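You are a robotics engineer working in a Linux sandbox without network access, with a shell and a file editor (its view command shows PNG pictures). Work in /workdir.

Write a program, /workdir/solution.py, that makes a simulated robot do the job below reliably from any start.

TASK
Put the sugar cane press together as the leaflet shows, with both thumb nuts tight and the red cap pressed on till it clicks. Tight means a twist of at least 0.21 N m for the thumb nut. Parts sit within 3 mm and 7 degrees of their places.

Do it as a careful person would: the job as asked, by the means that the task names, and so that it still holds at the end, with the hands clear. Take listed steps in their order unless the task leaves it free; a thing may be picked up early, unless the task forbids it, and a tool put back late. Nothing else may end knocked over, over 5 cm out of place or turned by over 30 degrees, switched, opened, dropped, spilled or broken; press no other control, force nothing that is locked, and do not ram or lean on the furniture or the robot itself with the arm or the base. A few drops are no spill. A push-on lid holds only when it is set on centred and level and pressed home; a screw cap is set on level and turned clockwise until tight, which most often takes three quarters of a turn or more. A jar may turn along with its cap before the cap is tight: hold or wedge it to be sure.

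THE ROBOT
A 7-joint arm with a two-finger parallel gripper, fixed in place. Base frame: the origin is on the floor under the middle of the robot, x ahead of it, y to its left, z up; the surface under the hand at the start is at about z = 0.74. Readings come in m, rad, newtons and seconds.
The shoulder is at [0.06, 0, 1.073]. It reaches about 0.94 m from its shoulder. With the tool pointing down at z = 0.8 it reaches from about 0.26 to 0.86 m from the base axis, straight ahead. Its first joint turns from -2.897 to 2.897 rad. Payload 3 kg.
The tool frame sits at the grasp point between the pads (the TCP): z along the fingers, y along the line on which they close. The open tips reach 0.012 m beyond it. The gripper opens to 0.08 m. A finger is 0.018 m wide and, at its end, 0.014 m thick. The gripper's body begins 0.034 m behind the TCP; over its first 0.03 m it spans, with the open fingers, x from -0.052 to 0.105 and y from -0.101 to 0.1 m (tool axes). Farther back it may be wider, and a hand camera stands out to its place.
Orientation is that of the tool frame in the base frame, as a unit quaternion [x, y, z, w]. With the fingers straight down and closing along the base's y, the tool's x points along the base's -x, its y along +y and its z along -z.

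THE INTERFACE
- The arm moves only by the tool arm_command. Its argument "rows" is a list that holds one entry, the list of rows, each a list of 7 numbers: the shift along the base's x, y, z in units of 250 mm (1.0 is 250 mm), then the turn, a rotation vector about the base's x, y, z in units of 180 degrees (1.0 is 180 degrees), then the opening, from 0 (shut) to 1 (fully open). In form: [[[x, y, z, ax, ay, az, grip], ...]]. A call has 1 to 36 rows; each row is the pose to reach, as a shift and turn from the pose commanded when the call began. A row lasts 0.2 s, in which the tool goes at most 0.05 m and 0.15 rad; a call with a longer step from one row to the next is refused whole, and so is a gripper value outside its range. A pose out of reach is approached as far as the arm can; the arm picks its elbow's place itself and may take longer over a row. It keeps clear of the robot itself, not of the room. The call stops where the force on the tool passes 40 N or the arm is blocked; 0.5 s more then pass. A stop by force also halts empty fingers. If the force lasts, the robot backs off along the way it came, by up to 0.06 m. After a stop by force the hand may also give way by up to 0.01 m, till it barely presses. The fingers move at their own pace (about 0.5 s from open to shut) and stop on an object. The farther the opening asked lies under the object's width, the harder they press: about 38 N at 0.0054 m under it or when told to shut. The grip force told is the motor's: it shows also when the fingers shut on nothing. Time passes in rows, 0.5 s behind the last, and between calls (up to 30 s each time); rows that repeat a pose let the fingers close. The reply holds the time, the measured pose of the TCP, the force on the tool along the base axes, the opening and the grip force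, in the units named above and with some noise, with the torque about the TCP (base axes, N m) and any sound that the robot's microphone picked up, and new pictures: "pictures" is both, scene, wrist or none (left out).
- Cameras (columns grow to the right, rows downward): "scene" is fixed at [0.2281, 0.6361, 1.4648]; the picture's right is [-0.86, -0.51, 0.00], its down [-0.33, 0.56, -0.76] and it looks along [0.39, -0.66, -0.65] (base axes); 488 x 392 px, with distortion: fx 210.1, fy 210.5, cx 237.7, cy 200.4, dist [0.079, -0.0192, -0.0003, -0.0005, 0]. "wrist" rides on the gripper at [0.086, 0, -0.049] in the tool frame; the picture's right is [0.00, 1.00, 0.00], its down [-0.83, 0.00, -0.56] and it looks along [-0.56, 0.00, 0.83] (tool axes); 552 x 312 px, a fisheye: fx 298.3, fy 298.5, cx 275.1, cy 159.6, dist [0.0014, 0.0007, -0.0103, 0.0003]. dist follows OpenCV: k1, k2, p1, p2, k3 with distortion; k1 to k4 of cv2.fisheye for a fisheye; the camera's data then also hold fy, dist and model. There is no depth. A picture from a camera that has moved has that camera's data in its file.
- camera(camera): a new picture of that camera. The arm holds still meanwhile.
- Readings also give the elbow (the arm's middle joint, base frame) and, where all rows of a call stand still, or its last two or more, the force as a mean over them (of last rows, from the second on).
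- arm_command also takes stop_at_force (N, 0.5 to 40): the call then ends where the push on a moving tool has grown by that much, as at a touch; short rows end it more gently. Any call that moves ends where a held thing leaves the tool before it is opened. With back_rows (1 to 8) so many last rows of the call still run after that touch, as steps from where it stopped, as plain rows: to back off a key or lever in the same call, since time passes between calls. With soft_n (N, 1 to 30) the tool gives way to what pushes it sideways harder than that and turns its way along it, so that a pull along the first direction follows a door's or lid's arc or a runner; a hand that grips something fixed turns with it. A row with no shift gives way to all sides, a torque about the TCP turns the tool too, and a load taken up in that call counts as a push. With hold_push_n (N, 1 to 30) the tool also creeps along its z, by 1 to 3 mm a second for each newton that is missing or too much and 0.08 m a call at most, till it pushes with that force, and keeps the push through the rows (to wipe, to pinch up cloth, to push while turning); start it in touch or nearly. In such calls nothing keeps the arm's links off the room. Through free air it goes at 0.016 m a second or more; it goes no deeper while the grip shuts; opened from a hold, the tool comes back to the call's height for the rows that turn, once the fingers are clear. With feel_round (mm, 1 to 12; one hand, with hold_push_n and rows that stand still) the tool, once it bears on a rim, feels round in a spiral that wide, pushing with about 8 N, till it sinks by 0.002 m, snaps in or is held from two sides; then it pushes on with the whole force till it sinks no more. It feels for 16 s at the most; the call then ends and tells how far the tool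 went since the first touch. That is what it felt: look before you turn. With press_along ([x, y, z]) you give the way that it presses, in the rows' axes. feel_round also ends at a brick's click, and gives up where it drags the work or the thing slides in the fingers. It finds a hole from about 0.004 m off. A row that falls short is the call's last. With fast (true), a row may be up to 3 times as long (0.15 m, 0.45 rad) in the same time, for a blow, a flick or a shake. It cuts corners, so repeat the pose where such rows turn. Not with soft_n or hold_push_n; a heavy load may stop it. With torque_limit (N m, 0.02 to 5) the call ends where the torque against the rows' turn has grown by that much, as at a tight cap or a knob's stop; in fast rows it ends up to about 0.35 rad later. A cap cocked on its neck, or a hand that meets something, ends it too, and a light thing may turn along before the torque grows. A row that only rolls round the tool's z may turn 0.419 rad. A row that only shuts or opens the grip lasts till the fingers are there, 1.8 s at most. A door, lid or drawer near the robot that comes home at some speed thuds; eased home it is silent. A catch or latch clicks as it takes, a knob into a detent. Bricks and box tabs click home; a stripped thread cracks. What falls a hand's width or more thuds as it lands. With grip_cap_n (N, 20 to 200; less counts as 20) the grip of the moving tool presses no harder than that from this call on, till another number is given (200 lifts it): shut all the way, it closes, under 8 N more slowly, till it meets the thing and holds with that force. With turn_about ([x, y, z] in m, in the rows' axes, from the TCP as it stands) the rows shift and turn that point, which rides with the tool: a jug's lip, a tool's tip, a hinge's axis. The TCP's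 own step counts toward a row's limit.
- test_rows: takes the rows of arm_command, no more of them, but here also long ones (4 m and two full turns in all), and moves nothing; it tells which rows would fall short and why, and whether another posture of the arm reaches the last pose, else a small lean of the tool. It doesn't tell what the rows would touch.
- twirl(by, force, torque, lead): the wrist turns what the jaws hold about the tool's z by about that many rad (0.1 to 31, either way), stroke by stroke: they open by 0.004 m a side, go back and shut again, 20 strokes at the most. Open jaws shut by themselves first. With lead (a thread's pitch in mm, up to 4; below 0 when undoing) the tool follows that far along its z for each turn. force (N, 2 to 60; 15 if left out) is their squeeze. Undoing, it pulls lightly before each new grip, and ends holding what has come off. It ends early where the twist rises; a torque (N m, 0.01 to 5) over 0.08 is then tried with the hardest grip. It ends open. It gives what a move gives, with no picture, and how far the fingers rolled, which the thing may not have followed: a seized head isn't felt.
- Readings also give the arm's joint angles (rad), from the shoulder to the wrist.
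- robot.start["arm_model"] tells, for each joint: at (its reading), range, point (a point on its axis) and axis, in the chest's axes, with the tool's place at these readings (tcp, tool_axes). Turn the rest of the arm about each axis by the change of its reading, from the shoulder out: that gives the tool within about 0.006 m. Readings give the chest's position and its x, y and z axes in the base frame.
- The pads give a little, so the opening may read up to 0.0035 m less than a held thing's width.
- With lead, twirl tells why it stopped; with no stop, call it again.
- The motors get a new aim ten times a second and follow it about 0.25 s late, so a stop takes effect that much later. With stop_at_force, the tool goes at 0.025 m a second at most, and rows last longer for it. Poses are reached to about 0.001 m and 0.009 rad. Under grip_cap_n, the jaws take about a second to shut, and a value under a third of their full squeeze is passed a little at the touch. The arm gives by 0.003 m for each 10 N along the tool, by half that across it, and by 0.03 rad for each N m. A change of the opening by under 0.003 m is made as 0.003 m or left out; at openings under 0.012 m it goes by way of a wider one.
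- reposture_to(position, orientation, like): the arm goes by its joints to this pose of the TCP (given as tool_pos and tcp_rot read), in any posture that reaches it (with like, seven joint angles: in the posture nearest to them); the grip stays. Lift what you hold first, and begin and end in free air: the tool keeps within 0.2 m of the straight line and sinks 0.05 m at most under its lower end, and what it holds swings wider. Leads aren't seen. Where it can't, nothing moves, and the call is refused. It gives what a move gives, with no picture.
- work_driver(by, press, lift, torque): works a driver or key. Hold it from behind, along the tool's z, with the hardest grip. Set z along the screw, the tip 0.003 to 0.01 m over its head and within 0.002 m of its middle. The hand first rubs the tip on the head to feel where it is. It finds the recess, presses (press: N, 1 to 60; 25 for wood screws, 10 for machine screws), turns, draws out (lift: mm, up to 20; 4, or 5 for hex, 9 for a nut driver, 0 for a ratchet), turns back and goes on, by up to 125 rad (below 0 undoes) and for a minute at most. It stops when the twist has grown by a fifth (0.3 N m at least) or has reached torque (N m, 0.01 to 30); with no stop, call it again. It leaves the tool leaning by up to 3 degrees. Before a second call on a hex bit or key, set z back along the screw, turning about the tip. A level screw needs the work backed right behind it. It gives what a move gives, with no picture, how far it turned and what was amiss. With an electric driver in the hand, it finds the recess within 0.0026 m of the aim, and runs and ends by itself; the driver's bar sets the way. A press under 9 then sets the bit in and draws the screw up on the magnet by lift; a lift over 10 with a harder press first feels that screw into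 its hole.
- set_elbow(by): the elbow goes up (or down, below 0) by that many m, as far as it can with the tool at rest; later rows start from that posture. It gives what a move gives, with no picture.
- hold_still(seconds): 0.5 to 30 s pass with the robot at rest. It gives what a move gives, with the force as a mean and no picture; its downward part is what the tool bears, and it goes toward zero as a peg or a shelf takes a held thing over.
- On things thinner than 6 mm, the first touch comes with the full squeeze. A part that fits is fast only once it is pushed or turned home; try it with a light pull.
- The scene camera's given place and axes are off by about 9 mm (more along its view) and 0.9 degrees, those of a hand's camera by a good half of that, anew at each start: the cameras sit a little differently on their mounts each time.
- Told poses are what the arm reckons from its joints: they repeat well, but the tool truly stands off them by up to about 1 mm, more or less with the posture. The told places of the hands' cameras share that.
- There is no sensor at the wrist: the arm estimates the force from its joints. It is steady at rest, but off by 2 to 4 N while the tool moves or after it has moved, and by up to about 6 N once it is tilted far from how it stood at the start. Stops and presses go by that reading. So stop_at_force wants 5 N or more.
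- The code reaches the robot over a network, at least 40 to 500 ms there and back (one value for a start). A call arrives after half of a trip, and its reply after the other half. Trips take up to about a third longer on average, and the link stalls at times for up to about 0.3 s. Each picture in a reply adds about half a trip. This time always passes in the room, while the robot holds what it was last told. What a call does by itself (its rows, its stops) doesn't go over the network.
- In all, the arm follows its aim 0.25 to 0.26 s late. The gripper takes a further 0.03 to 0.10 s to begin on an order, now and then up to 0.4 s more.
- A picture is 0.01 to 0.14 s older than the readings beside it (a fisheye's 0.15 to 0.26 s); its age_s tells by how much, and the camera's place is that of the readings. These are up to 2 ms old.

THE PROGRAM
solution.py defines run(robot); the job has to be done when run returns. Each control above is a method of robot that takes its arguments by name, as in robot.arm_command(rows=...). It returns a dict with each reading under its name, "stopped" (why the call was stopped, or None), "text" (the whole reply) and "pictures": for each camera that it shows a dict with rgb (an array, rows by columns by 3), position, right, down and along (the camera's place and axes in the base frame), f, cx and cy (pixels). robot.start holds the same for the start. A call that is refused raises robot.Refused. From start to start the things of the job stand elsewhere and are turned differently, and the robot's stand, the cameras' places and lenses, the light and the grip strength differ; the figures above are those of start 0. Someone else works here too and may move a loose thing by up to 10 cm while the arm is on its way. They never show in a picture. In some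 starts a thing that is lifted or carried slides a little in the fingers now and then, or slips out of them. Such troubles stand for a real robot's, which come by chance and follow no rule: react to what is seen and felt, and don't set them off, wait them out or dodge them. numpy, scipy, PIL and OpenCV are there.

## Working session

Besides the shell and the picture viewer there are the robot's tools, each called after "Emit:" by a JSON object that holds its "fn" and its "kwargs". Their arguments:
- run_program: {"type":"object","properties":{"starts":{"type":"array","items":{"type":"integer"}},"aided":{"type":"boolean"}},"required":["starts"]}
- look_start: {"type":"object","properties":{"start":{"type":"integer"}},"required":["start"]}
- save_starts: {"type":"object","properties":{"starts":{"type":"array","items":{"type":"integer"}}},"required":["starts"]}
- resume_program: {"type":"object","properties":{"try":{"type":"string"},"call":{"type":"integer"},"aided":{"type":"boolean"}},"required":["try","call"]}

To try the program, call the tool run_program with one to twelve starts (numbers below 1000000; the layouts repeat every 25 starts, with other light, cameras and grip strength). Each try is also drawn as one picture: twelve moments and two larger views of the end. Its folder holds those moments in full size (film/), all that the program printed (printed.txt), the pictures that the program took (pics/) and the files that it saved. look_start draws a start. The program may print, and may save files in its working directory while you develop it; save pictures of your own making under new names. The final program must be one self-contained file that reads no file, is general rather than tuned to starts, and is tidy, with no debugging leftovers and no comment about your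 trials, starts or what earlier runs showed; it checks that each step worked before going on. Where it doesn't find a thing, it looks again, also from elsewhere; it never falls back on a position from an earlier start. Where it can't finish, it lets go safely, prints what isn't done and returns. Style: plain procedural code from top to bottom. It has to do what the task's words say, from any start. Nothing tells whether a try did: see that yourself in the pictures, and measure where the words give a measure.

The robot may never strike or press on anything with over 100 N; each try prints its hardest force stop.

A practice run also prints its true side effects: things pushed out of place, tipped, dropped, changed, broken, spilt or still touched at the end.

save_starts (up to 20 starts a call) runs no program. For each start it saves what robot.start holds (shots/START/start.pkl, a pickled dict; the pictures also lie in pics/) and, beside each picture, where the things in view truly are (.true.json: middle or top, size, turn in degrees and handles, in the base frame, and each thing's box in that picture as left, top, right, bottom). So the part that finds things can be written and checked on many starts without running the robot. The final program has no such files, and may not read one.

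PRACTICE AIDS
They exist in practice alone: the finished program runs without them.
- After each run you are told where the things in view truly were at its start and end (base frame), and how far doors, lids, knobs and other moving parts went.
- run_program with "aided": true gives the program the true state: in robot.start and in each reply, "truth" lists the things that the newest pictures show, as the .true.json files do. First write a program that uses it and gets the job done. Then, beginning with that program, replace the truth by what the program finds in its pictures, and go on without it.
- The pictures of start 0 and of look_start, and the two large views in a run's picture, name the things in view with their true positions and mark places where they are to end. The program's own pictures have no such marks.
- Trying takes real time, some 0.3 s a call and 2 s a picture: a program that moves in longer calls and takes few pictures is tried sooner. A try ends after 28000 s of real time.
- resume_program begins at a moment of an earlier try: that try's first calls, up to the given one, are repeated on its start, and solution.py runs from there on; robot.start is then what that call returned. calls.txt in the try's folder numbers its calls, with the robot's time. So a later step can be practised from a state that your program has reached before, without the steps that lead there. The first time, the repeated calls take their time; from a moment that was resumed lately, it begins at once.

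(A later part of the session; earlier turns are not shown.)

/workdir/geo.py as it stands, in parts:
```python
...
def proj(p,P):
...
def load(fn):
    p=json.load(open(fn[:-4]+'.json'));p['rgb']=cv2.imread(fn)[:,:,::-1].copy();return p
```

View /workdir/pics/m.png

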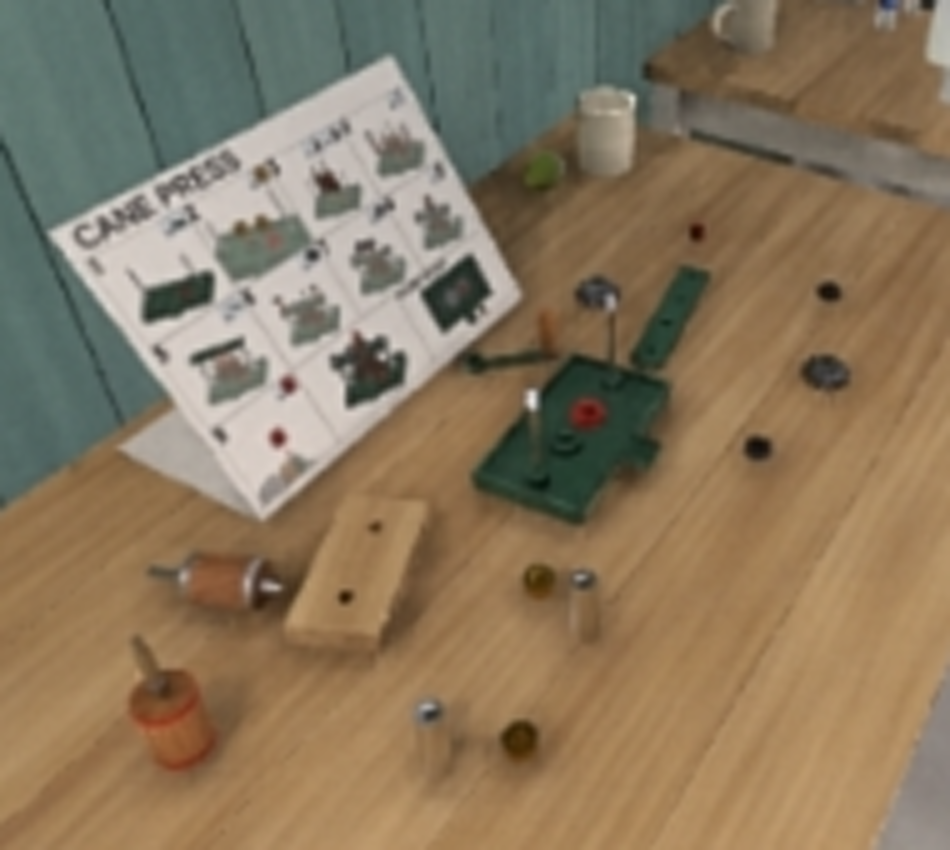

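```bash
cd /workdir; cat > lib0.py <<'E'
import numpy as np, cv2
from scipy.spatial.transform import Rotation as Rot
S={}
def upd(r):
    S['r']=r; S['p']=np.array(r['tool_pos']); S['R']=Rot.from_quat(r['tcp_rot']); return r
def ori(yaw,pitch=0):
    # yaw: heading of the camera's look (deg); pitch>0: the fingers lean outward
    return Rot.from_euler('z',yaw,degrees=True)*Rot.from_euler('y',-pitch,degrees=True)*Rot.from_quat([0,1,0,0])
def goto(robot,p,R=None,g=None,step=0.045,pics=None,**kw):
    if g is not None: S['g']=g
    R=S['R'] if R is None else R
    d=np.array(p)-S['p']; w=(R*S['R'].inv()).as_rotvec()
    n=int(max(1,np.ceil(np.linalg.norm(d)/step),np.ceil(np.linalg.norm(w)/0.14)))
    rows=[[*(d*i/n/0.25),*(w*i/n/np.pi),S['g']] for i in range(1,n+1)]
    if pics: kw['pictures']=pics
    r=upd(robot.arm_command(rows=[[[float(x) for x in q] for q in rows]],**kw))
    return r
CAM=np.array([0.086,0,-0.049]); LOOK=np.array([-0.5623,0,0.8269])
def view(robot,target,dist,yaw,pitch):
    R=ori(yaw,pitch); p=np.array(target)-R.apply(LOOK)*dist-R.apply(CAM)
    r=goto(robot,p,R)
    r=robot.camera(camera='wrist')
    print('view',np.round(target,3),dist,yaw,pitch,'->',np.round(p,3),S['p'],S['r']['stopped'])
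    return r
E
cat lib0.py > solution.py; cat >> solution.py <<'E'
def run(robot):
    upd(robot.start); S['g']=1
    r=goto(robot,[0.5,0,1.1],ori(0,10),pics='both'); print(r['text']); print({k:v for k,v in r.items() if k not in('text','pictures')})
    r=view(robot,[0.93,0.02,0.87],0.4,0,10); print(r.keys(), r['text'])
    for z,x in ((0.93,0.99),(0.86,0.93),(0.79,0.88)):
        for y in (0.15,0.03,-0.09):
            view(robot,[x,y,z],0.19,0,10)
    goto(robot,[0.5,0,1.1],ori(0,0))
E
```

```text
(no output)
```

Emit:
{"fn": "run_program", "kwargs": {"starts": [0]}}

```text
start 0: the program ran to its end; ended at 23 s after 22 calls; force stops 0; side effects: none; picture: runs/004_start0/film.png
truly, at the start (base frame, m): cane press base middle [0.635, -0.002, 0.807], turned -85.0 degrees; brass bush middle [0.574, 0.178, 0.75], turned 131.0 degrees; short roller middle [0.811, 0.319, 0.761], turned 112.0 degrees; spacer sleeve middle [0.515, 0.196, 0.776], turned 125.0 degrees; gear wheel middle [0.471, -0.23, 0.752], turned 119.0 degrees; brass bush middle [0.499, 0.314, 0.75], turned 110.0 degrees; drive roller middle [0.716, 0.438, 0.811], turned -159.0 degrees; spacer sleeve middle [0.547, 0.354, 0.776], turned -108.0 degrees; gear wheel middle [0.766, -0.23, 0.752], turned 83.0 degrees; top plate middle [0.668, -0.238, 0.746], turned -79.0 degrees; crank middle [0.782, -0.074, 0.771], turned -134.0 degrees; thumb nut middle [0.483, -0.079, 0.747], turned 144.0 degrees; thumb nut middle [0.526, -0.372, 0.747], turned 39.0 degrees; spindle cap middle [0.727, -0.413, 0.748], turned 29.0 degrees
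truly, at the end (base frame, m): cane press base middle [0.635, -0.002, 0.807], turned -85.0 degrees; brass bush middle [0.574, 0.178, 0.75], turned 131.0 degrees; short roller middle [0.811, 0.319, 0.761], turned 112.0 degrees; spacer sleeve middle [0.515, 0.196, 0.776], turned 125.0 degrees; gear wheel middle [0.471, -0.23, 0.752], turned 119.0 degrees; brass bush middle [0.499, 0.314, 0.75], turned 110.0 degrees; drive roller middle [0.716, 0.438, 0.811], turned -159.0 degrees; spacer sleeve middle [0.547, 0.354, 0.776], turned -108.0 degrees; gear wheel middle [0.766, -0.23, 0.752], turned 83.0 degrees; top plate middle [0.668, -0.238, 0.746], turned -79.0 degrees; crank middle [0.782, -0.074, 0.771], turned -134.0 degrees; thumb nut middle [0.483, -0.079, 0.747], turned 144.0 degrees; thumb nut middle [0.526, -0.372, 0.747], turned 39.0 degrees; spindle cap middle [0.727, -0.413, 0.748], turned 29.0 degrees
t: 2.0
tool_pos: [0.4995, 0.0005, 1.1]
tcp_rot: [0.0, 0.996, -0.002, 0.086]
contact_force: [-1.6, -0.5, -0.3]
torque: [-0.07, -0.21, 0.1]
gripper_width: 0.0799
grasp_force: 0.1
joint angles: [0.093, -0.443, -0.084, 2.494, -0.052, 0.918, 0.042]
elbow: [-0.0, -0.0129, 1.3939]
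joints allow a turn about the tool's z of: [2.793, -4.363]
chest position: [-0.0002, -0.0002, 1.073]
chest axes: [[1.0, 0.0, 0.0001], [0.0, 1.0, 0.0], [-0.0001, 0.0, 1.0]]
{'stopped': None, 't': 2.0, 'tool_pos': [0.4995, 0.0005, 1.1], 'tcp_rot': [0.0, 0.996, -0.002, 0.086], 'contact_force': [-1.6, -0.5, -0.3], 'torque': [-0.07, -0.21, 0.1], 'gripper_width': 0.0799, 'grasp_force': 0.1, 'joint angles': [0.093, -0.443, -0.084, 2.494, -0.052, 0.918, 0.042], 'elbow': [-0.0, -0.0129, 1.3939], "joints allow a turn about the tool's z of": [2.793, -4.363], 'chest position': [-0.0002, -0.0002, 1.073], 'chest axes': [[1.0, 0.0, 0.0001], [0.0, 1.0, 0.0], [-0.0001, 0.0, 1.0]]}
view [0.93 0.02 0.87] 0.4 0 10 -> [0.744 0.02  1.123] [0.7448 0.0198 1.1231] None
dict_keys(['stopped', 'text', 'taken', 'pictures']) taken
view [0.99 0.15 0.93] 0.19 0 10 -> [0.951 0.15  1.033] [0.8731 0.1008 1.0664] None
view [0.99 0.03 0.93] 0.19 0 10 -> [0.951 0.03  1.033] [0.8735 0.0998 1.0663] None
view [ 0.99 -0.09  0.93] 0.19 0 10 -> [ 0.951 -0.09   1.033] [0.8749 0.0902 1.0638] None
view [0.93 0.15 0.86] 0.19 0 10 -> [0.891 0.15  0.963] [0.8825 0.13   0.9967] None
view [0.93 0.03 0.86] 0.19 0 10 -> [0.891 0.03  0.963] [0.8913 0.0295 0.9628] None
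view [ 0.93 -0.09  0.86] 0.19 0 10 -> [ 0.891 -0.09   0.963] [ 0.8904 -0.0902  0.9628] None
view [0.88 0.15 0.79] 0.19 0 10 -> [0.841 0.15  0.893] [0.8409 0.1491 0.8927] None
view [0.88 0.03 0.79] 0.19 0 10 -> [0.841 0.03  0.893] [0.8408 0.0326 0.8929] None
view [ 0.88 -0.09  0.79] 0.19 0 10 -> [ 0.841 -0.09   0.893] [ 0.8402 -0.0906  0.8933] None
```

```bash
cd /workdir; ls runs/004_start0 runs/004_start0/pics; cat runs/004_start0/calls.txt | head -30; cat > mont.py <<'E'
import sys,cv2,numpy as np
def mont(fs,cols,scale=1,out='/workdir/pics/m.png',label=True):
    ims=[]
    for f in fs:
        im=cv2.imread(f) if isinstance(f,str) else f
        im=cv2.resize(im,None,fx=scale,fy=scale,interpolation=cv2.INTER_CUBIC)
        if label and isinstance(f,str): cv2.putText(im,f.split('/')[-1][:-4],(3,14),0,0.5,(0,255,255),1)
        ims.append(im)
    h=max(i.shape[0] for i in ims);w=max(i.shape[1] for i in ims)
    ims=[cv2.copyMakeBorder(i,0,h-i.shape[0],0,w-i.shape[1],0) for i in ims]
    while len(ims)%cols: ims.append(np.zeros_like(ims[0]))
    cv2.imwrite(out,np.vstack([np.hstack(ims[i:i+cols]) for i in range(0,len(ims),cols)]))
if __name__=='__main__':
    mont(sys.argv[3:],int(sys.argv[1]),float(sys.argv[2]))
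E
python3 mont.py 3 1.1 $(ls runs/004_start0/pics/*wrist.png | tail -11)
```

```text
runs/004_start0:
calls.txt
film
film.png
pics
printed.txt
solution.py

runs/004_start0/pics:
000_scene.json
000_scene.png
000_wrist.json
000_wrist.png
001_scene.json
001_scene.png
001_wrist.json
001_wrist.png
003_wrist.json
003_wrist.png
005_wrist.json
005_wrist.png
008_wrist.json
008_wrist.png
010_wrist.json
010_wrist.png
012_wrist.json
012_wrist.png
014_wrist.json
014_wrist.png
017_wrist.json
017_wrist.png
019_wrist.json
019_wrist.png
021_wrist.json
021_wrist.png
024_wrist.json
024_wrist.png
1 2.0 s arm_command
2 4.2 s arm_command
3 4.3 s camera
4 6.3 s arm_command
5 6.4 s camera
6 7.3 s arm_command
7 7.4 s camera
8 8.4 s arm_command
9 8.5 s camera
10 9.8 s arm_command
11 10.0 s camera
12 11.3 s arm_command
13 11.4 s camera
14 13.0 s arm_command
15 13.2 s camera
16 15.1 s arm_command
17 15.2 s camera
18 17.3 s arm_command
19 17.5 s camera
20 18.9 s arm_command
21 19.1 s camera
22 22.5 s arm_command
```

View /workdir/pics/m.png

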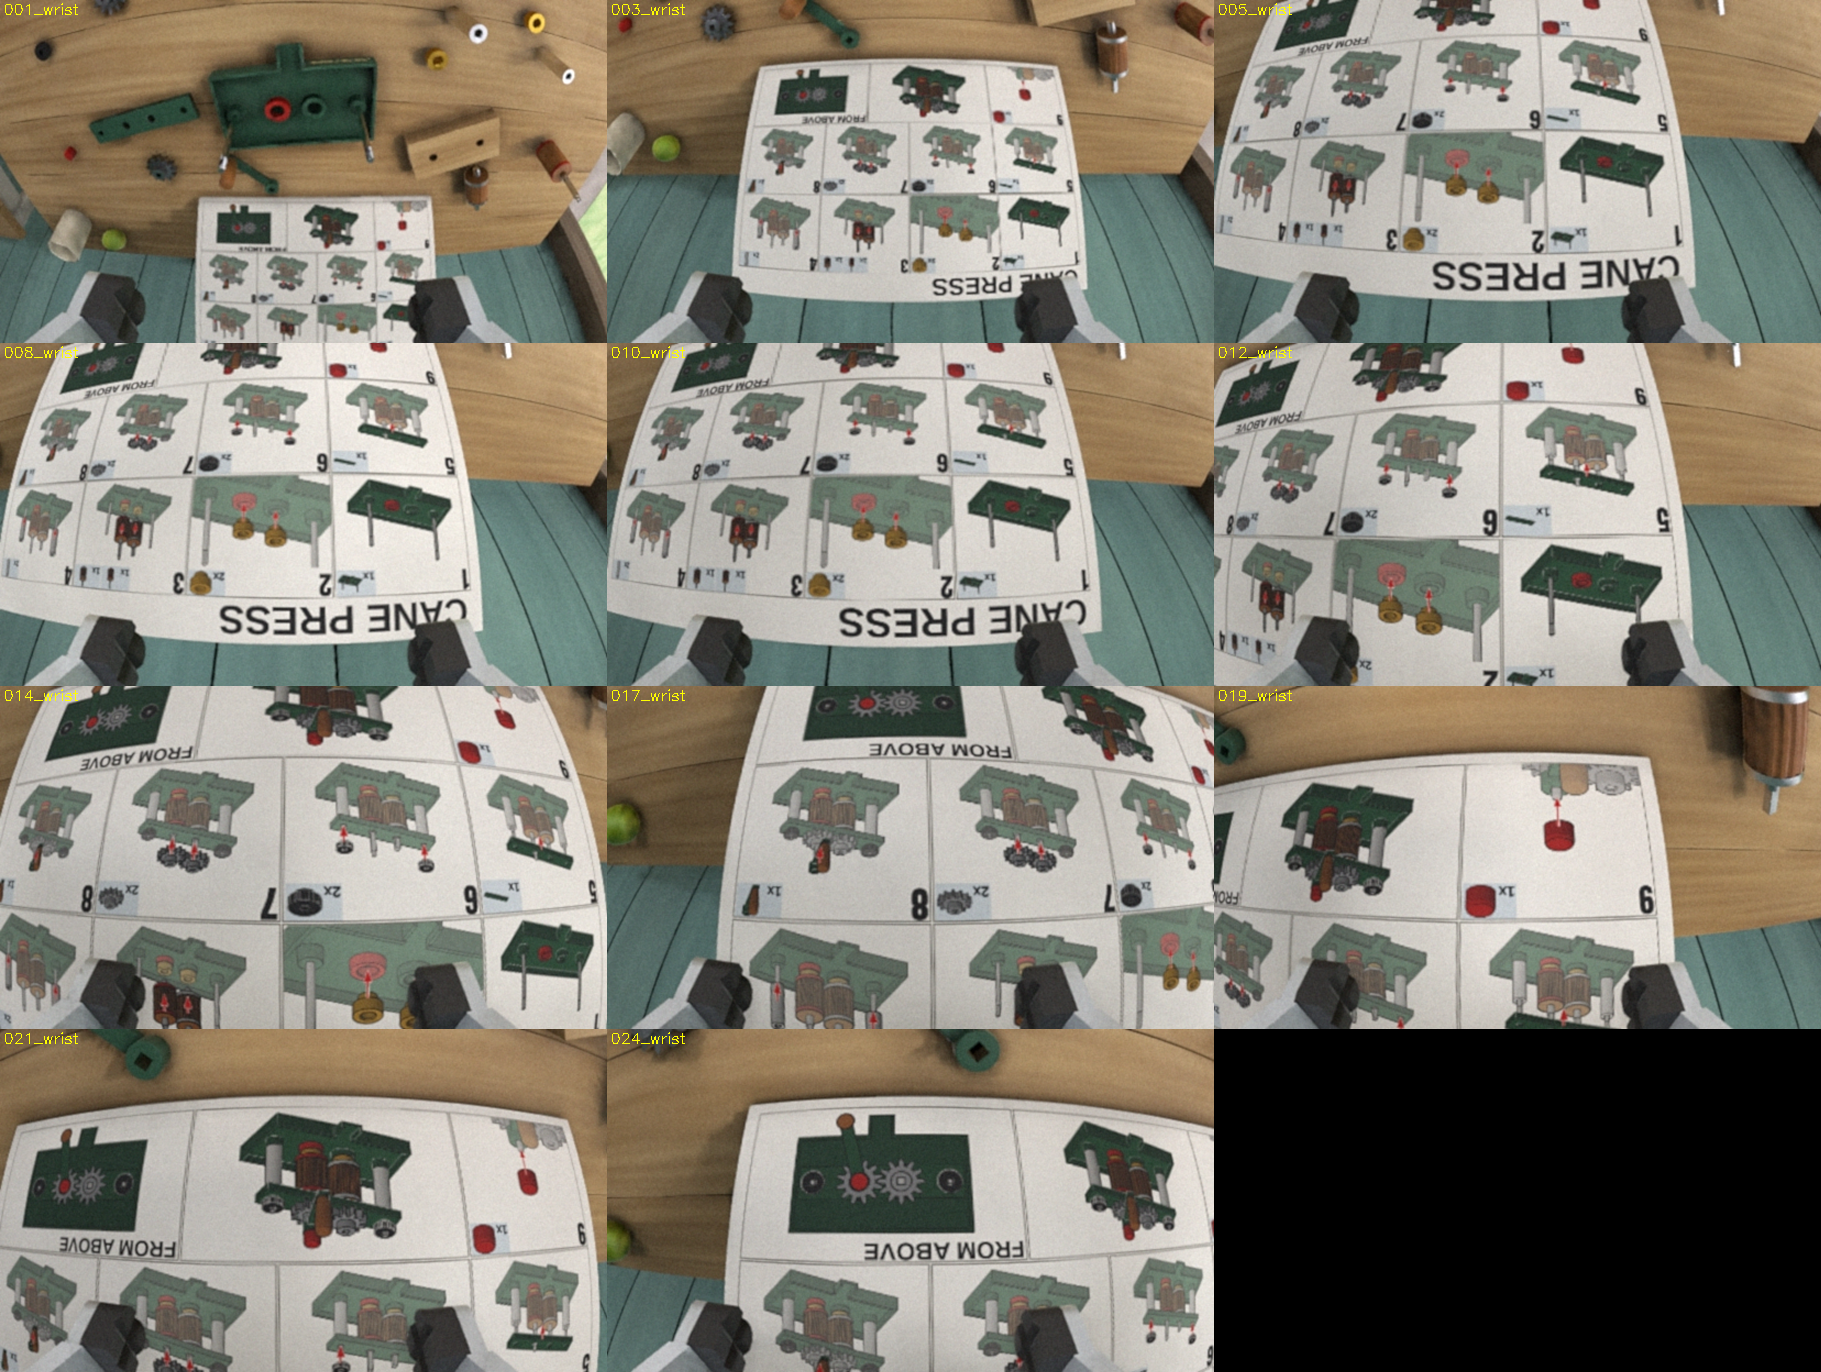

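```bash
cd /workdir; python3 - <<'E'
from mont import *
P='runs/004_start0/pics/%03d_wrist.png'
def c(n,x0,y0,x1,y1): 
    im=cv2.imread(P%n)[y0:y1,x0:x1][::-1,::-1]; return cv2.resize(im,(640,int(640*(y1-y0)/(x1-x0))),interpolation=cv2.INTER_CUBIC)
mont([c(12,120,170,300,290),c(8,70,120,200,230),c(21,170,60,410,220),c(24,130,60,370,220),c(17,110,60,430,220),c(19,220,60,420,220)],3)
E
```

```text
(no output)
```

View /workdir/pics/m.png

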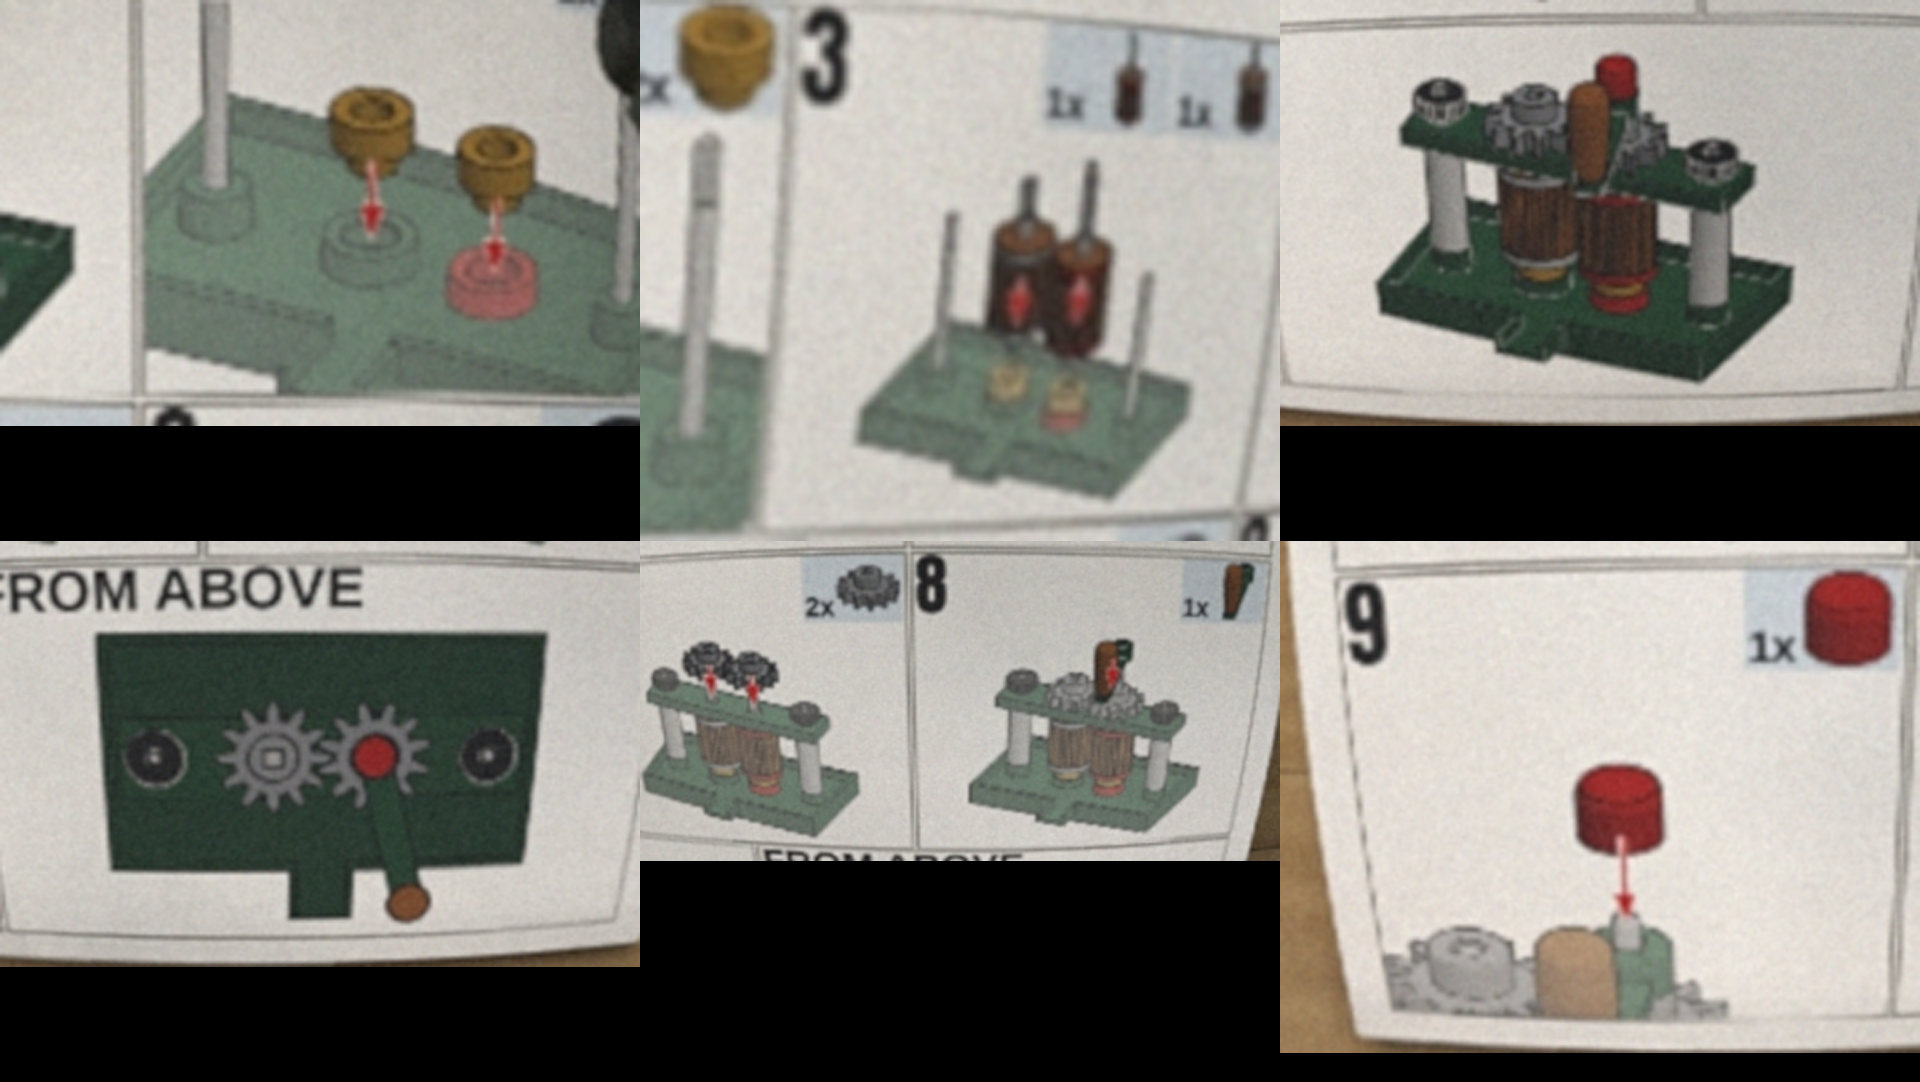

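```bash
cd /workdir; cat lib0.py > solution.py; cat >> solution.py <<'E'
def run(robot):
    upd(robot.start); S['g']=1
    def tour(t,views,safe=1.02):
        for dist,yaw,pitch in views:
            goto(robot,[*S['p'][:2],max(safe,S['p'][2])])
            R=ori(yaw,pitch); p=np.array(t)-R.apply(LOOK)*dist-R.apply(CAM)
            goto(robot,[*p[:2],max(safe,p[2])],R)
            view(robot,t,dist,yaw,pitch)
    tour([0.471,-0.23,0.755],[(0.15,0,-34),(0.14,0,15)])   # gear
    tour([0.526,-0.372,0.75],[(0.15,-30,-34),(0.13,-30,15)])   # nut
    tour([0.727,-0.413,0.75],[(0.15,-30,-25),(0.13,-30,15)])   # cap
    tour([0.668,-0.238,0.75],[(0.19,10,-30),(0.17,10,10)])   # plate
    tour([0.782,-0.074,0.77],[(0.18,-44,-20),(0.19,-60,0)])   # crank
    tour([0.635,-0.002,0.77],[(0.26,5,-34),(0.22,5,0),(0.24,95,0)])   # base
    tour([0.635,-0.002,0.83],[(0.18,5,15)])   # base
    tour([0.574,0.178,0.75],[(0.17,30,-34),(0.14,-30,10)])   # bush
    tour([0.499,0.314,0.75],[(0.13,-10,20)])   # bush
    tour([0.547,0.354,0.79],[(0.15,30,-34),(0.15,30,15)])   # sleeve
    tour([0.811,0.319,0.76],[(0.19,22,-10),(0.16,22,0)])   # roller
    tour([0.716,0.438,0.81],[(0.22,30,-15),(0.2,30,15)])   # roller
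    goto(robot,[0.5,0.3,1.1],ori(0,0))
E
```

```text
(no output)
```

Emit:
{"fn": "run_program", "kwargs": {"starts": [0]}}

```text
start 0: the program ran to its end; ended at 126 s after 93 calls; force stops 0; side effects: none; picture: runs/005_start0/film.png
truly, at the start (base frame, m): cane press base middle [0.635, -0.002, 0.807], turned -85.0 degrees; brass bush middle [0.574, 0.178, 0.75], turned 131.0 degrees; short roller middle [0.811, 0.319, 0.761], turned 112.0 degrees; spacer sleeve middle [0.515, 0.196, 0.776], turned 125.0 degrees; gear wheel middle [0.471, -0.23, 0.752], turned 119.0 degrees; brass bush middle [0.499, 0.314, 0.75], turned 110.0 degrees; drive roller middle [0.716, 0.438, 0.811], turned -159.0 degrees; spacer sleeve middle [0.547, 0.354, 0.776], turned -108.0 degrees; gear wheel middle [0.766, -0.23, 0.752], turned 83.0 degrees; top plate middle [0.668, -0.238, 0.746], turned -79.0 degrees; crank middle [0.782, -0.074, 0.771], turned -134.0 degrees; thumb nut middle [0.483, -0.079, 0.747], turned 144.0 degrees; thumb nut middle [0.526, -0.372, 0.747], turned 39.0 degrees; spindle cap middle [0.727, -0.413, 0.748], turned 29.0 degrees
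truly, at the end (base frame, m): cane press base middle [0.635, -0.002, 0.807], turned -85.0 degrees; brass bush middle [0.574, 0.178, 0.75], turned 131.0 degrees; short roller middle [0.811, 0.319, 0.761], turned 112.0 degrees; spacer sleeve middle [0.515, 0.196, 0.776], turned 125.0 degrees; gear wheel middle [0.471, -0.23, 0.752], turned 119.0 degrees; brass bush middle [0.499, 0.314, 0.75], turned 110.0 degrees; drive roller middle [0.716, 0.438, 0.811], turned -159.0 degrees; spacer sleeve middle [0.547, 0.354, 0.776], turned -108.0 degrees; gear wheel middle [0.766, -0.23, 0.752], turned 83.0 degrees; top plate middle [0.668, -0.238, 0.746], turned -79.0 degrees; crank middle [0.782, -0.074, 0.771], turned -134.0 degrees; thumb nut middle [0.483, -0.079, 0.747], turned 144.0 degrees; thumb nut middle [0.526, -0.372, 0.747], turned 39.0 degrees; spindle cap middle [0.727, -0.413, 0.748], turned 29.0 degrees; roller holder middle [0.716, 0.244, 0.753], turned -67.0 degrees
view [ 0.471 -0.23   0.755] 0.15 0 -34 -> [ 0.514 -0.23   0.816] [ 0.5153 -0.2298  0.8168] None
view [ 0.471 -0.23   0.755] 0.14 0 15 -> [ 0.461 -0.23   0.821] [ 0.4605 -0.2299  0.822 ] None
view [ 0.526 -0.372  0.75 ] 0.15 -30 -34 -> [ 0.564 -0.394  0.811] [ 0.5635 -0.3936  0.8119] None
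view [ 0.526 -0.372  0.75 ] 0.13 -30 15 -> [ 0.524 -0.371  0.81 ] [ 0.5238 -0.3702  0.8101] None
view [ 0.727 -0.413  0.75 ] 0.15 -30 -25 -> [ 0.756 -0.43   0.817] [ 0.6807 -0.4101  1.0153] None
view [ 0.727 -0.413  0.75 ] 0.13 -30 15 -> [ 0.725 -0.412  0.81 ] [ 0.7249 -0.4116  0.8092] None
view [ 0.668 -0.238  0.75 ] 0.19 10 -30 -> [ 0.703 -0.232  0.854] [ 0.7042 -0.2318  0.8552] None
view [ 0.668 -0.238  0.75 ] 0.17 10 10 -> [ 0.643 -0.242  0.839] [ 0.6425 -0.2429  0.8382] None
view [ 0.782 -0.074  0.77 ] 0.18 -44 -20 -> [ 0.796 -0.088  0.869] [ 0.7961 -0.0878  0.8702] None
view [ 0.782 -0.074  0.77 ] 0.19 -60 0 -> [ 0.772 -0.056  0.878] [ 0.7722 -0.0559  0.8777] None
view [ 0.635 -0.002  0.77 ] 0.26 5 -34 -> [0.678 0.002 0.941] [0.6778 0.0023 0.9422] None
view [ 0.635 -0.002  0.77 ] 0.22 5 0 -> [ 0.597 -0.005  0.903] [ 0.5976 -0.0055  0.9032] None
view [ 0.635 -0.002  0.77 ] 0.24 95 0 -> [ 0.639 -0.051  0.919] [ 0.6387 -0.0514  0.9206] None
view [ 0.635 -0.002  0.83 ] 0.18 5 15 -> [ 0.595 -0.006  0.923] [ 0.5947 -0.0054  0.9221] None
view [0.574 0.178 0.75 ] 0.17 30 -34 -> [0.611 0.2   0.831] [0.6114 0.1988 0.8326] None
view [0.574 0.178 0.75 ] 0.14 -30 10 -> [0.57  0.18  0.817] [0.5711 0.1793 0.8165] None
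view [0.499 0.314 0.75 ] 0.13 -10 20 -> [0.491 0.315 0.809] [0.4907 0.3148 0.8093] None
view [0.547 0.354 0.79 ] 0.15 30 -34 -> [0.585 0.376 0.851] [0.5848 0.3756 0.8506] None
view [0.547 0.354 0.79 ] 0.15 30 15 -> [0.532 0.345 0.863] [0.5322 0.3446 0.8634] None
view [0.811 0.319 0.76 ] 0.19 22 -10 -> [0.809 0.318 0.87 ] [0.7591 0.3224 1.0101] None
view [0.811 0.319 0.76 ] 0.16 22 0 -> [0.807 0.318 0.843] [0.8015 0.317  0.8548] None
view [0.716 0.438 0.81 ] 0.22 30 -15 -> [0.714 0.437 0.948] [0.7843 0.331  0.9421] None
view [0.716 0.438 0.81 ] 0.2 30 15 -> [0.668 0.41  0.916] [0.6678 0.4107 0.9155] None
```

```bash
cd /workdir; cat > crop.py <<'E'
from geo import *
from mont import mont
def virt(p,target,half,n=400):
    """pinhole view looking straight at target, z-up upright; half = half width in m at the target"""
    c=np.array(p['position']);d=np.array(target)-c;L=np.linalg.norm(d);d/=L
    r=np.cross(d,[0,0,1.]) if abs(d[2])<0.98 else -np.array(p['right']);r=r-d*(r@d);r/=np.linalg.norm(r);dn=np.cross(d,r)
    g=np.linspace(-half,half,n);X,Y=np.meshgrid(g,g)
    uv=proj(p,np.array(target)+X[...,None]*r+Y[...,None]*dn).astype(np.float32)
    return cv2.remap(p['rgb'],uv[...,0],uv[...,1],cv2.INTER_CUBIC)[:,:,::-1].copy()
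def ortho(p,c,half,n=400,yaw=0):
    g=np.linspace(-half,half,n);X,Y=np.meshgrid(g,-g);a=np.radians(yaw)
    P=np.array(c)+X[...,None]*[np.cos(a),np.sin(a),0]+Y[...,None]*[-np.sin(a),np.cos(a),0]
    uv=proj(p,P).astype(np.float32)
    return cv2.remap(p['rgb'],uv[...,0],uv[...,1],cv2.INTER_CUBIC)[:,:,::-1].copy()
def gam(im,g=0.7): return (255*(im/255.)**g).astype(np.uint8)
E
python3 - <<'E'
from crop import *
import glob
fs=sorted(glob.glob('runs/005_start0/pics/*wrist.png'))[1:]
print(len(fs))
T=[([0.471,-0.23,0.755],.035)]*2+[([0.526,-0.372,0.75],.025)]*2+[([0.727,-0.413,0.75],.02)]*2+[([0.668,-0.238,0.75],.11)]*2+[([0.782,-0.074,0.77],.07)]*2+[([0.635,-0.002,0.77],.13)]*3+[([0.635,-0.002,0.83],.13)]+[([0.574,0.178,0.75],.025)]*2+[([0.499,0.314,0.75],.025)]+[([0.547,0.354,0.78],.045)]*2+[([0.811,0.319,0.76],.07)]*2+[([0.716,0.438,0.81],.08)]*2
ims=[gam(virt(load(f),t,h,380)) for f,(t,h) in zip(fs,T)]
mont([ims[i] for i in (0,1,2,3,5,7,8,9,10,11,12,13,14,15,16,17,18,20,22)],5)
E
```

```text
23
```

View /workdir/pics/m.png

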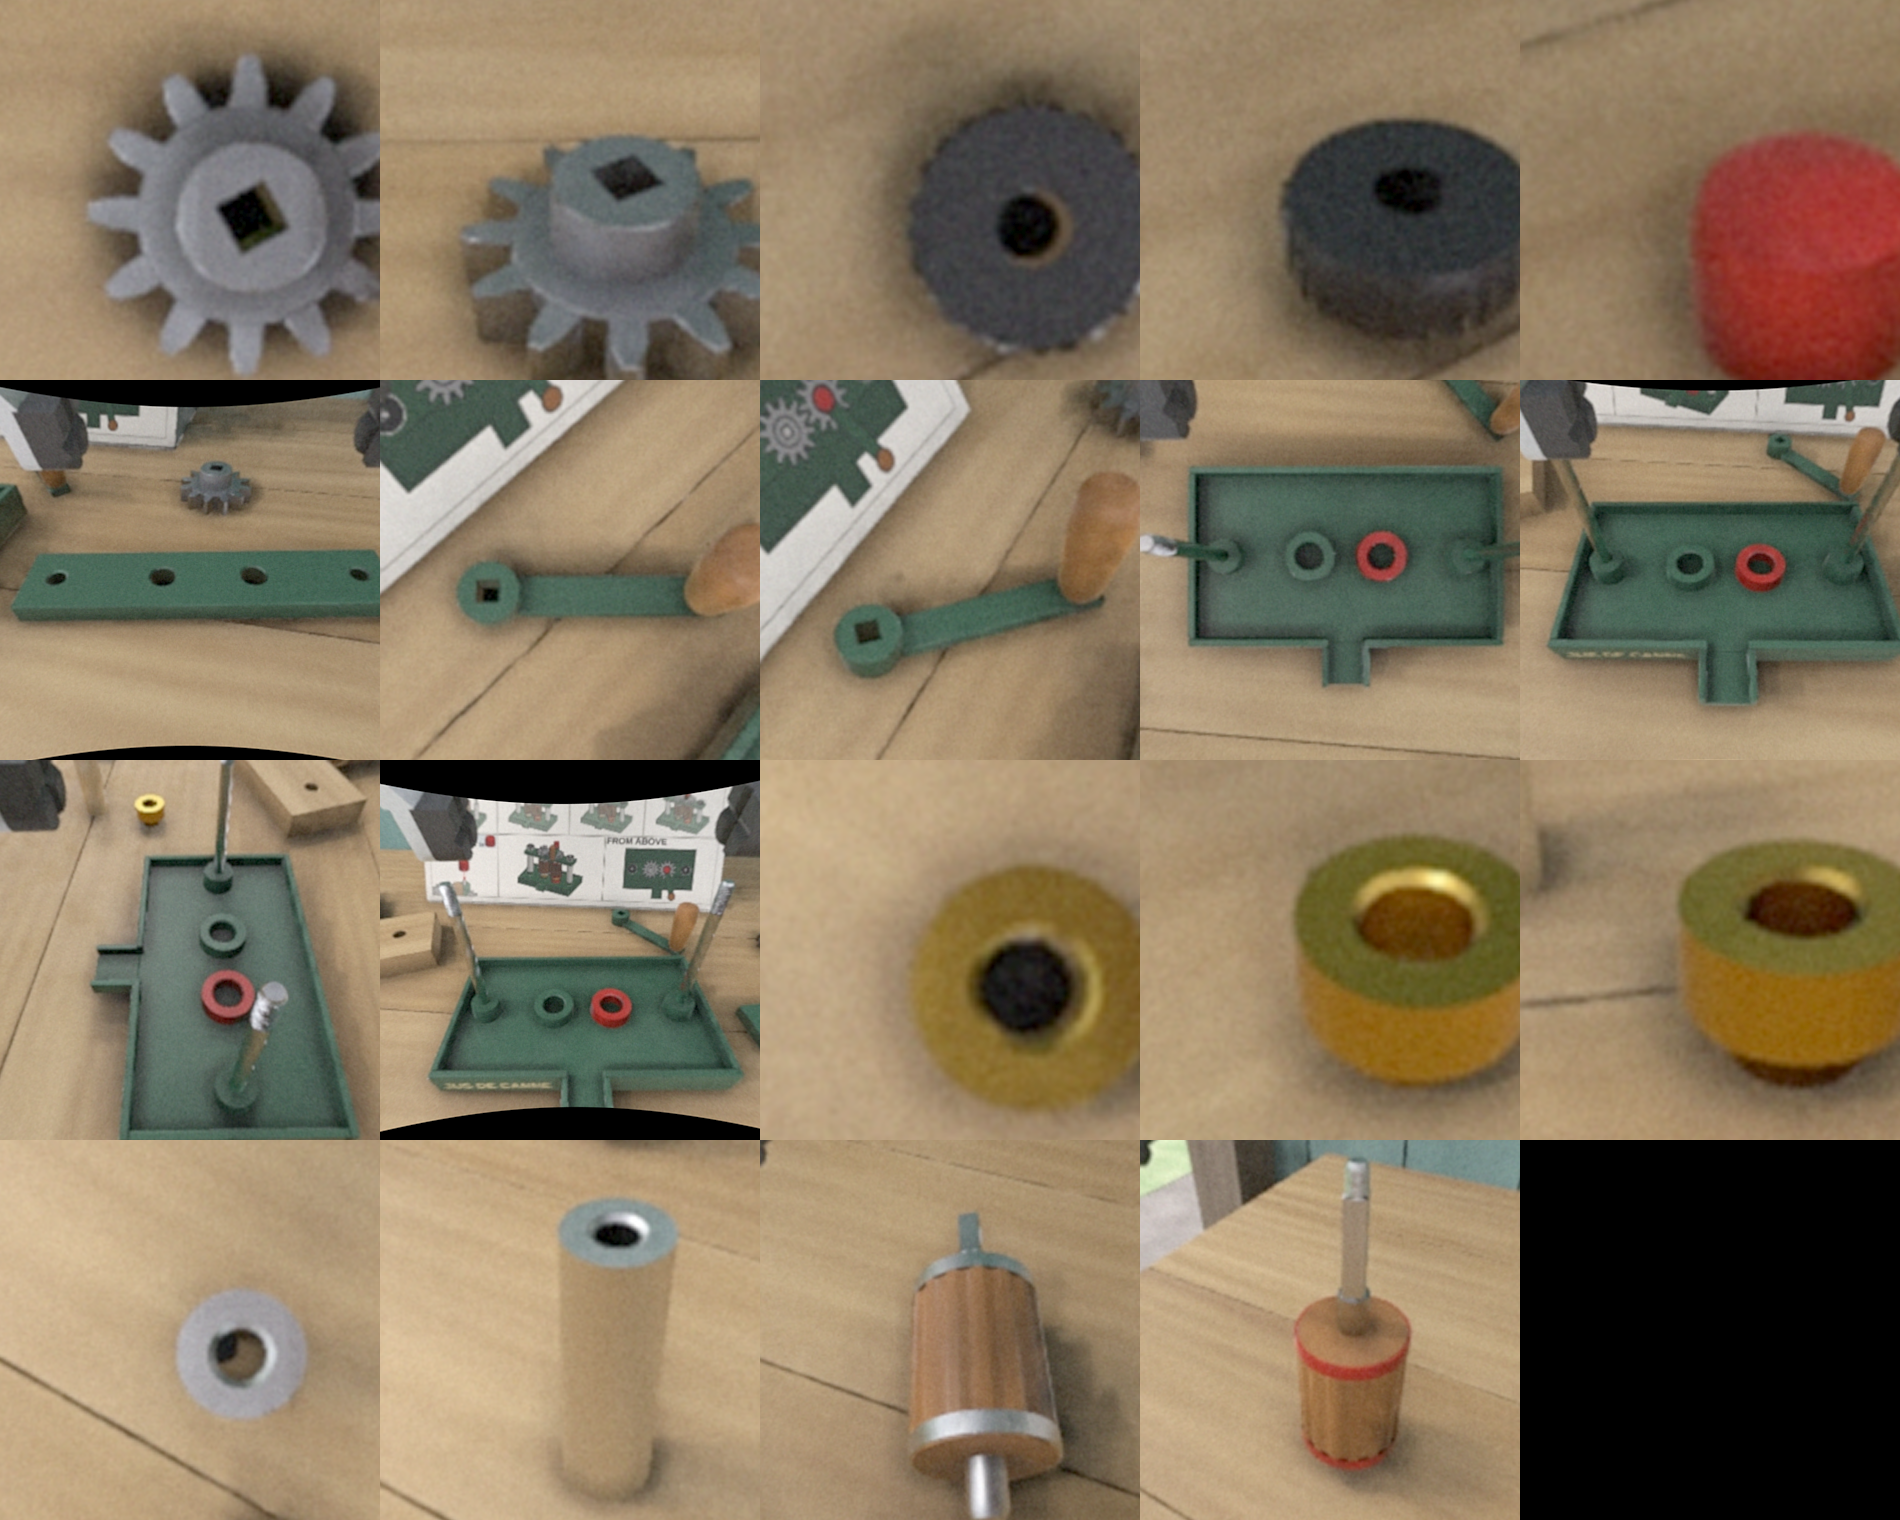

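```bash
cd /workdir; cat > m1.py <<'E'
from crop import *
import glob
from scipy.optimize import least_squares
from scipy.spatial.transform import Rotation as Rot
def corr(p,x):
    q=dict(p);R=np.array([p['right'],p['down'],p['along']]).T
    q['position']=np.array(p['position'])+R@x[:3];R=R@Rot.from_rotvec(x[3:6]).as_matrix()
    q['right'],q['down'],q['along']=R.T
    if len(x)>6: q['f']=p['f']*(1+x[6]);q['fy']=p['fy']*(1+x[6])
    return q
def edges(p,P,T,w):
    im=p.setdefault('fl',cv2.GaussianBlur(p['rgb'].astype(np.float32),(0,0),0.7))
    uv=proj(p,P);t=proj(p,P+T*1e-4)-uv;t/=np.linalg.norm(t,axis=1)[:,None];n=np.c_[t[:,1],-t[:,0]]
    s=np.arange(-w-1,w+1.01,0.5)
    pr=0
    for k in(-1,0,1):
        m=(uv[:,None]+s[None,:,None]*n[:,None]+k*t[:,None]).astype(np.float32)
        pr=pr+cv2.remap(im,m[...,0],m[...,1],cv2.INTER_CUBIC,borderMode=cv2.BORDER_REPLICATE)/3
    g=np.linalg.norm(pr[:,2:]-pr[:,:-2],axis=2);s=s[1:-1]
    i=np.argmax((g*np.exp(-0.5*(s/w)**2))[:,1:-1],1)+1;a=np.arange(len(i))
    l,c,r=g[a,i-1],g[a,i],g[a,i+1];ok=(c>=l)&(c>=r)&(c>4)
    o=s[i]+0.25*(l-r)/np.minimum(l-2*c+r,-1e-6)
    return uv+o[:,None]*n,n,ok*np.minimum(c,20)/20
def circ(c,r,n=60):
    a=np.linspace(0,2*np.pi,n,endpoint=False)
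    return np.array(c)+r*np.c_[np.cos(a),np.sin(a),0*a],np.c_[-np.sin(a),np.cos(a),0*a]
if __name__=='__main__':
    fs=sorted(glob.glob('runs/005_start0/pics/*wrist.png'))[1:];V=[load(f) for f in fs]
    # rough centres read from the montage
    obs=[(0,[0.471,-0.23,0.764],[0.471,-0.23,0.755],.035,(252,217)),(1,[0.471,-0.23,0.764],[0.471,-0.23,0.755],.035,(248,177)),
     (2,[0.526,-0.372,0.755],[0.526,-0.372,0.75],.025,(274,227)),(3,[0.526,-0.372,0.755],[0.526,-0.372,0.75],.025,(268,190)),
     (14,[0.574,0.178,0.761],[0.574,0.178,0.75],.025,(273,225)),(15,[0.574,0.178,0.761],[0.574,0.178,0.75],.025,(280,152)),
     (16,[0.499,0.314,0.761],[0.499,0.314,0.75],.025,(282,142)),(17,[0.547,0.354,0.812],[0.547,0.354,0.78],.045,(242,213)),(18,[0.547,0.354,0.812],[0.547,0.354,0.78],.045,(237,91))]
    U=[]
    for i,P,t,h,(u,v) in obs:
        p=V[i];c=np.array(p['position']);d=np.array(t)-c;d/=np.linalg.norm(d)
        r=np.cross(d,[0,0,1.]) if abs(d[2])<0.98 else -np.array(p['right']);r=r-d*(r@d);r/=np.linalg.norm(r);dn=np.cross(d,r)
        U.append(proj(p,np.array(t)+(u/189.5-1)*h*r+(v/189.5-1)*h*dn))
    f=lambda x:np.r_[np.concatenate([proj(corr(V[o[0]],x),o[1])-u for o,u in zip(obs,U)]),x[:3]/0.01,x[3:]/0.015]
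    s=least_squares(f,np.zeros(6),x_scale=0.01);print(s.x,np.round(s.fun,1));np.save('he0.npy',s.x)
    x=s.x
    W=[corr(v,x) for v in V]
    def grid(im,half):
        im=gam(im);n=im.shape[0]
        for k in np.arange(-int(half*100),int(half*100)+1):
            u=int(round((k*0.01/half+1)*(n-1)/2));im[u,::4]=(0,255,255);im[::4,u]=(0,255,255)
        return im
    mont([grid(ortho(W[10],[0.635,-0.002,0.76],.12,900,-85),.12),grid(ortho(W[6],[0.668,-0.238,0.752],.11,900,-79),.11)],2)
E
python3 m1.py
```

```text
[ 0.00947472  0.00263415  0.01227783 -0.0118252   0.00086923 -0.00052934] [ 0.7  0.3 -0.7  1.7  0.6  0.6 -1.3 -0.2 -0.1 -0.3  1.7 -1.6  2.4 -1.2
 -1.7  0.5 -1.7  0.4  0.9  0.3  1.2 -0.8  0.1 -0. ]
```

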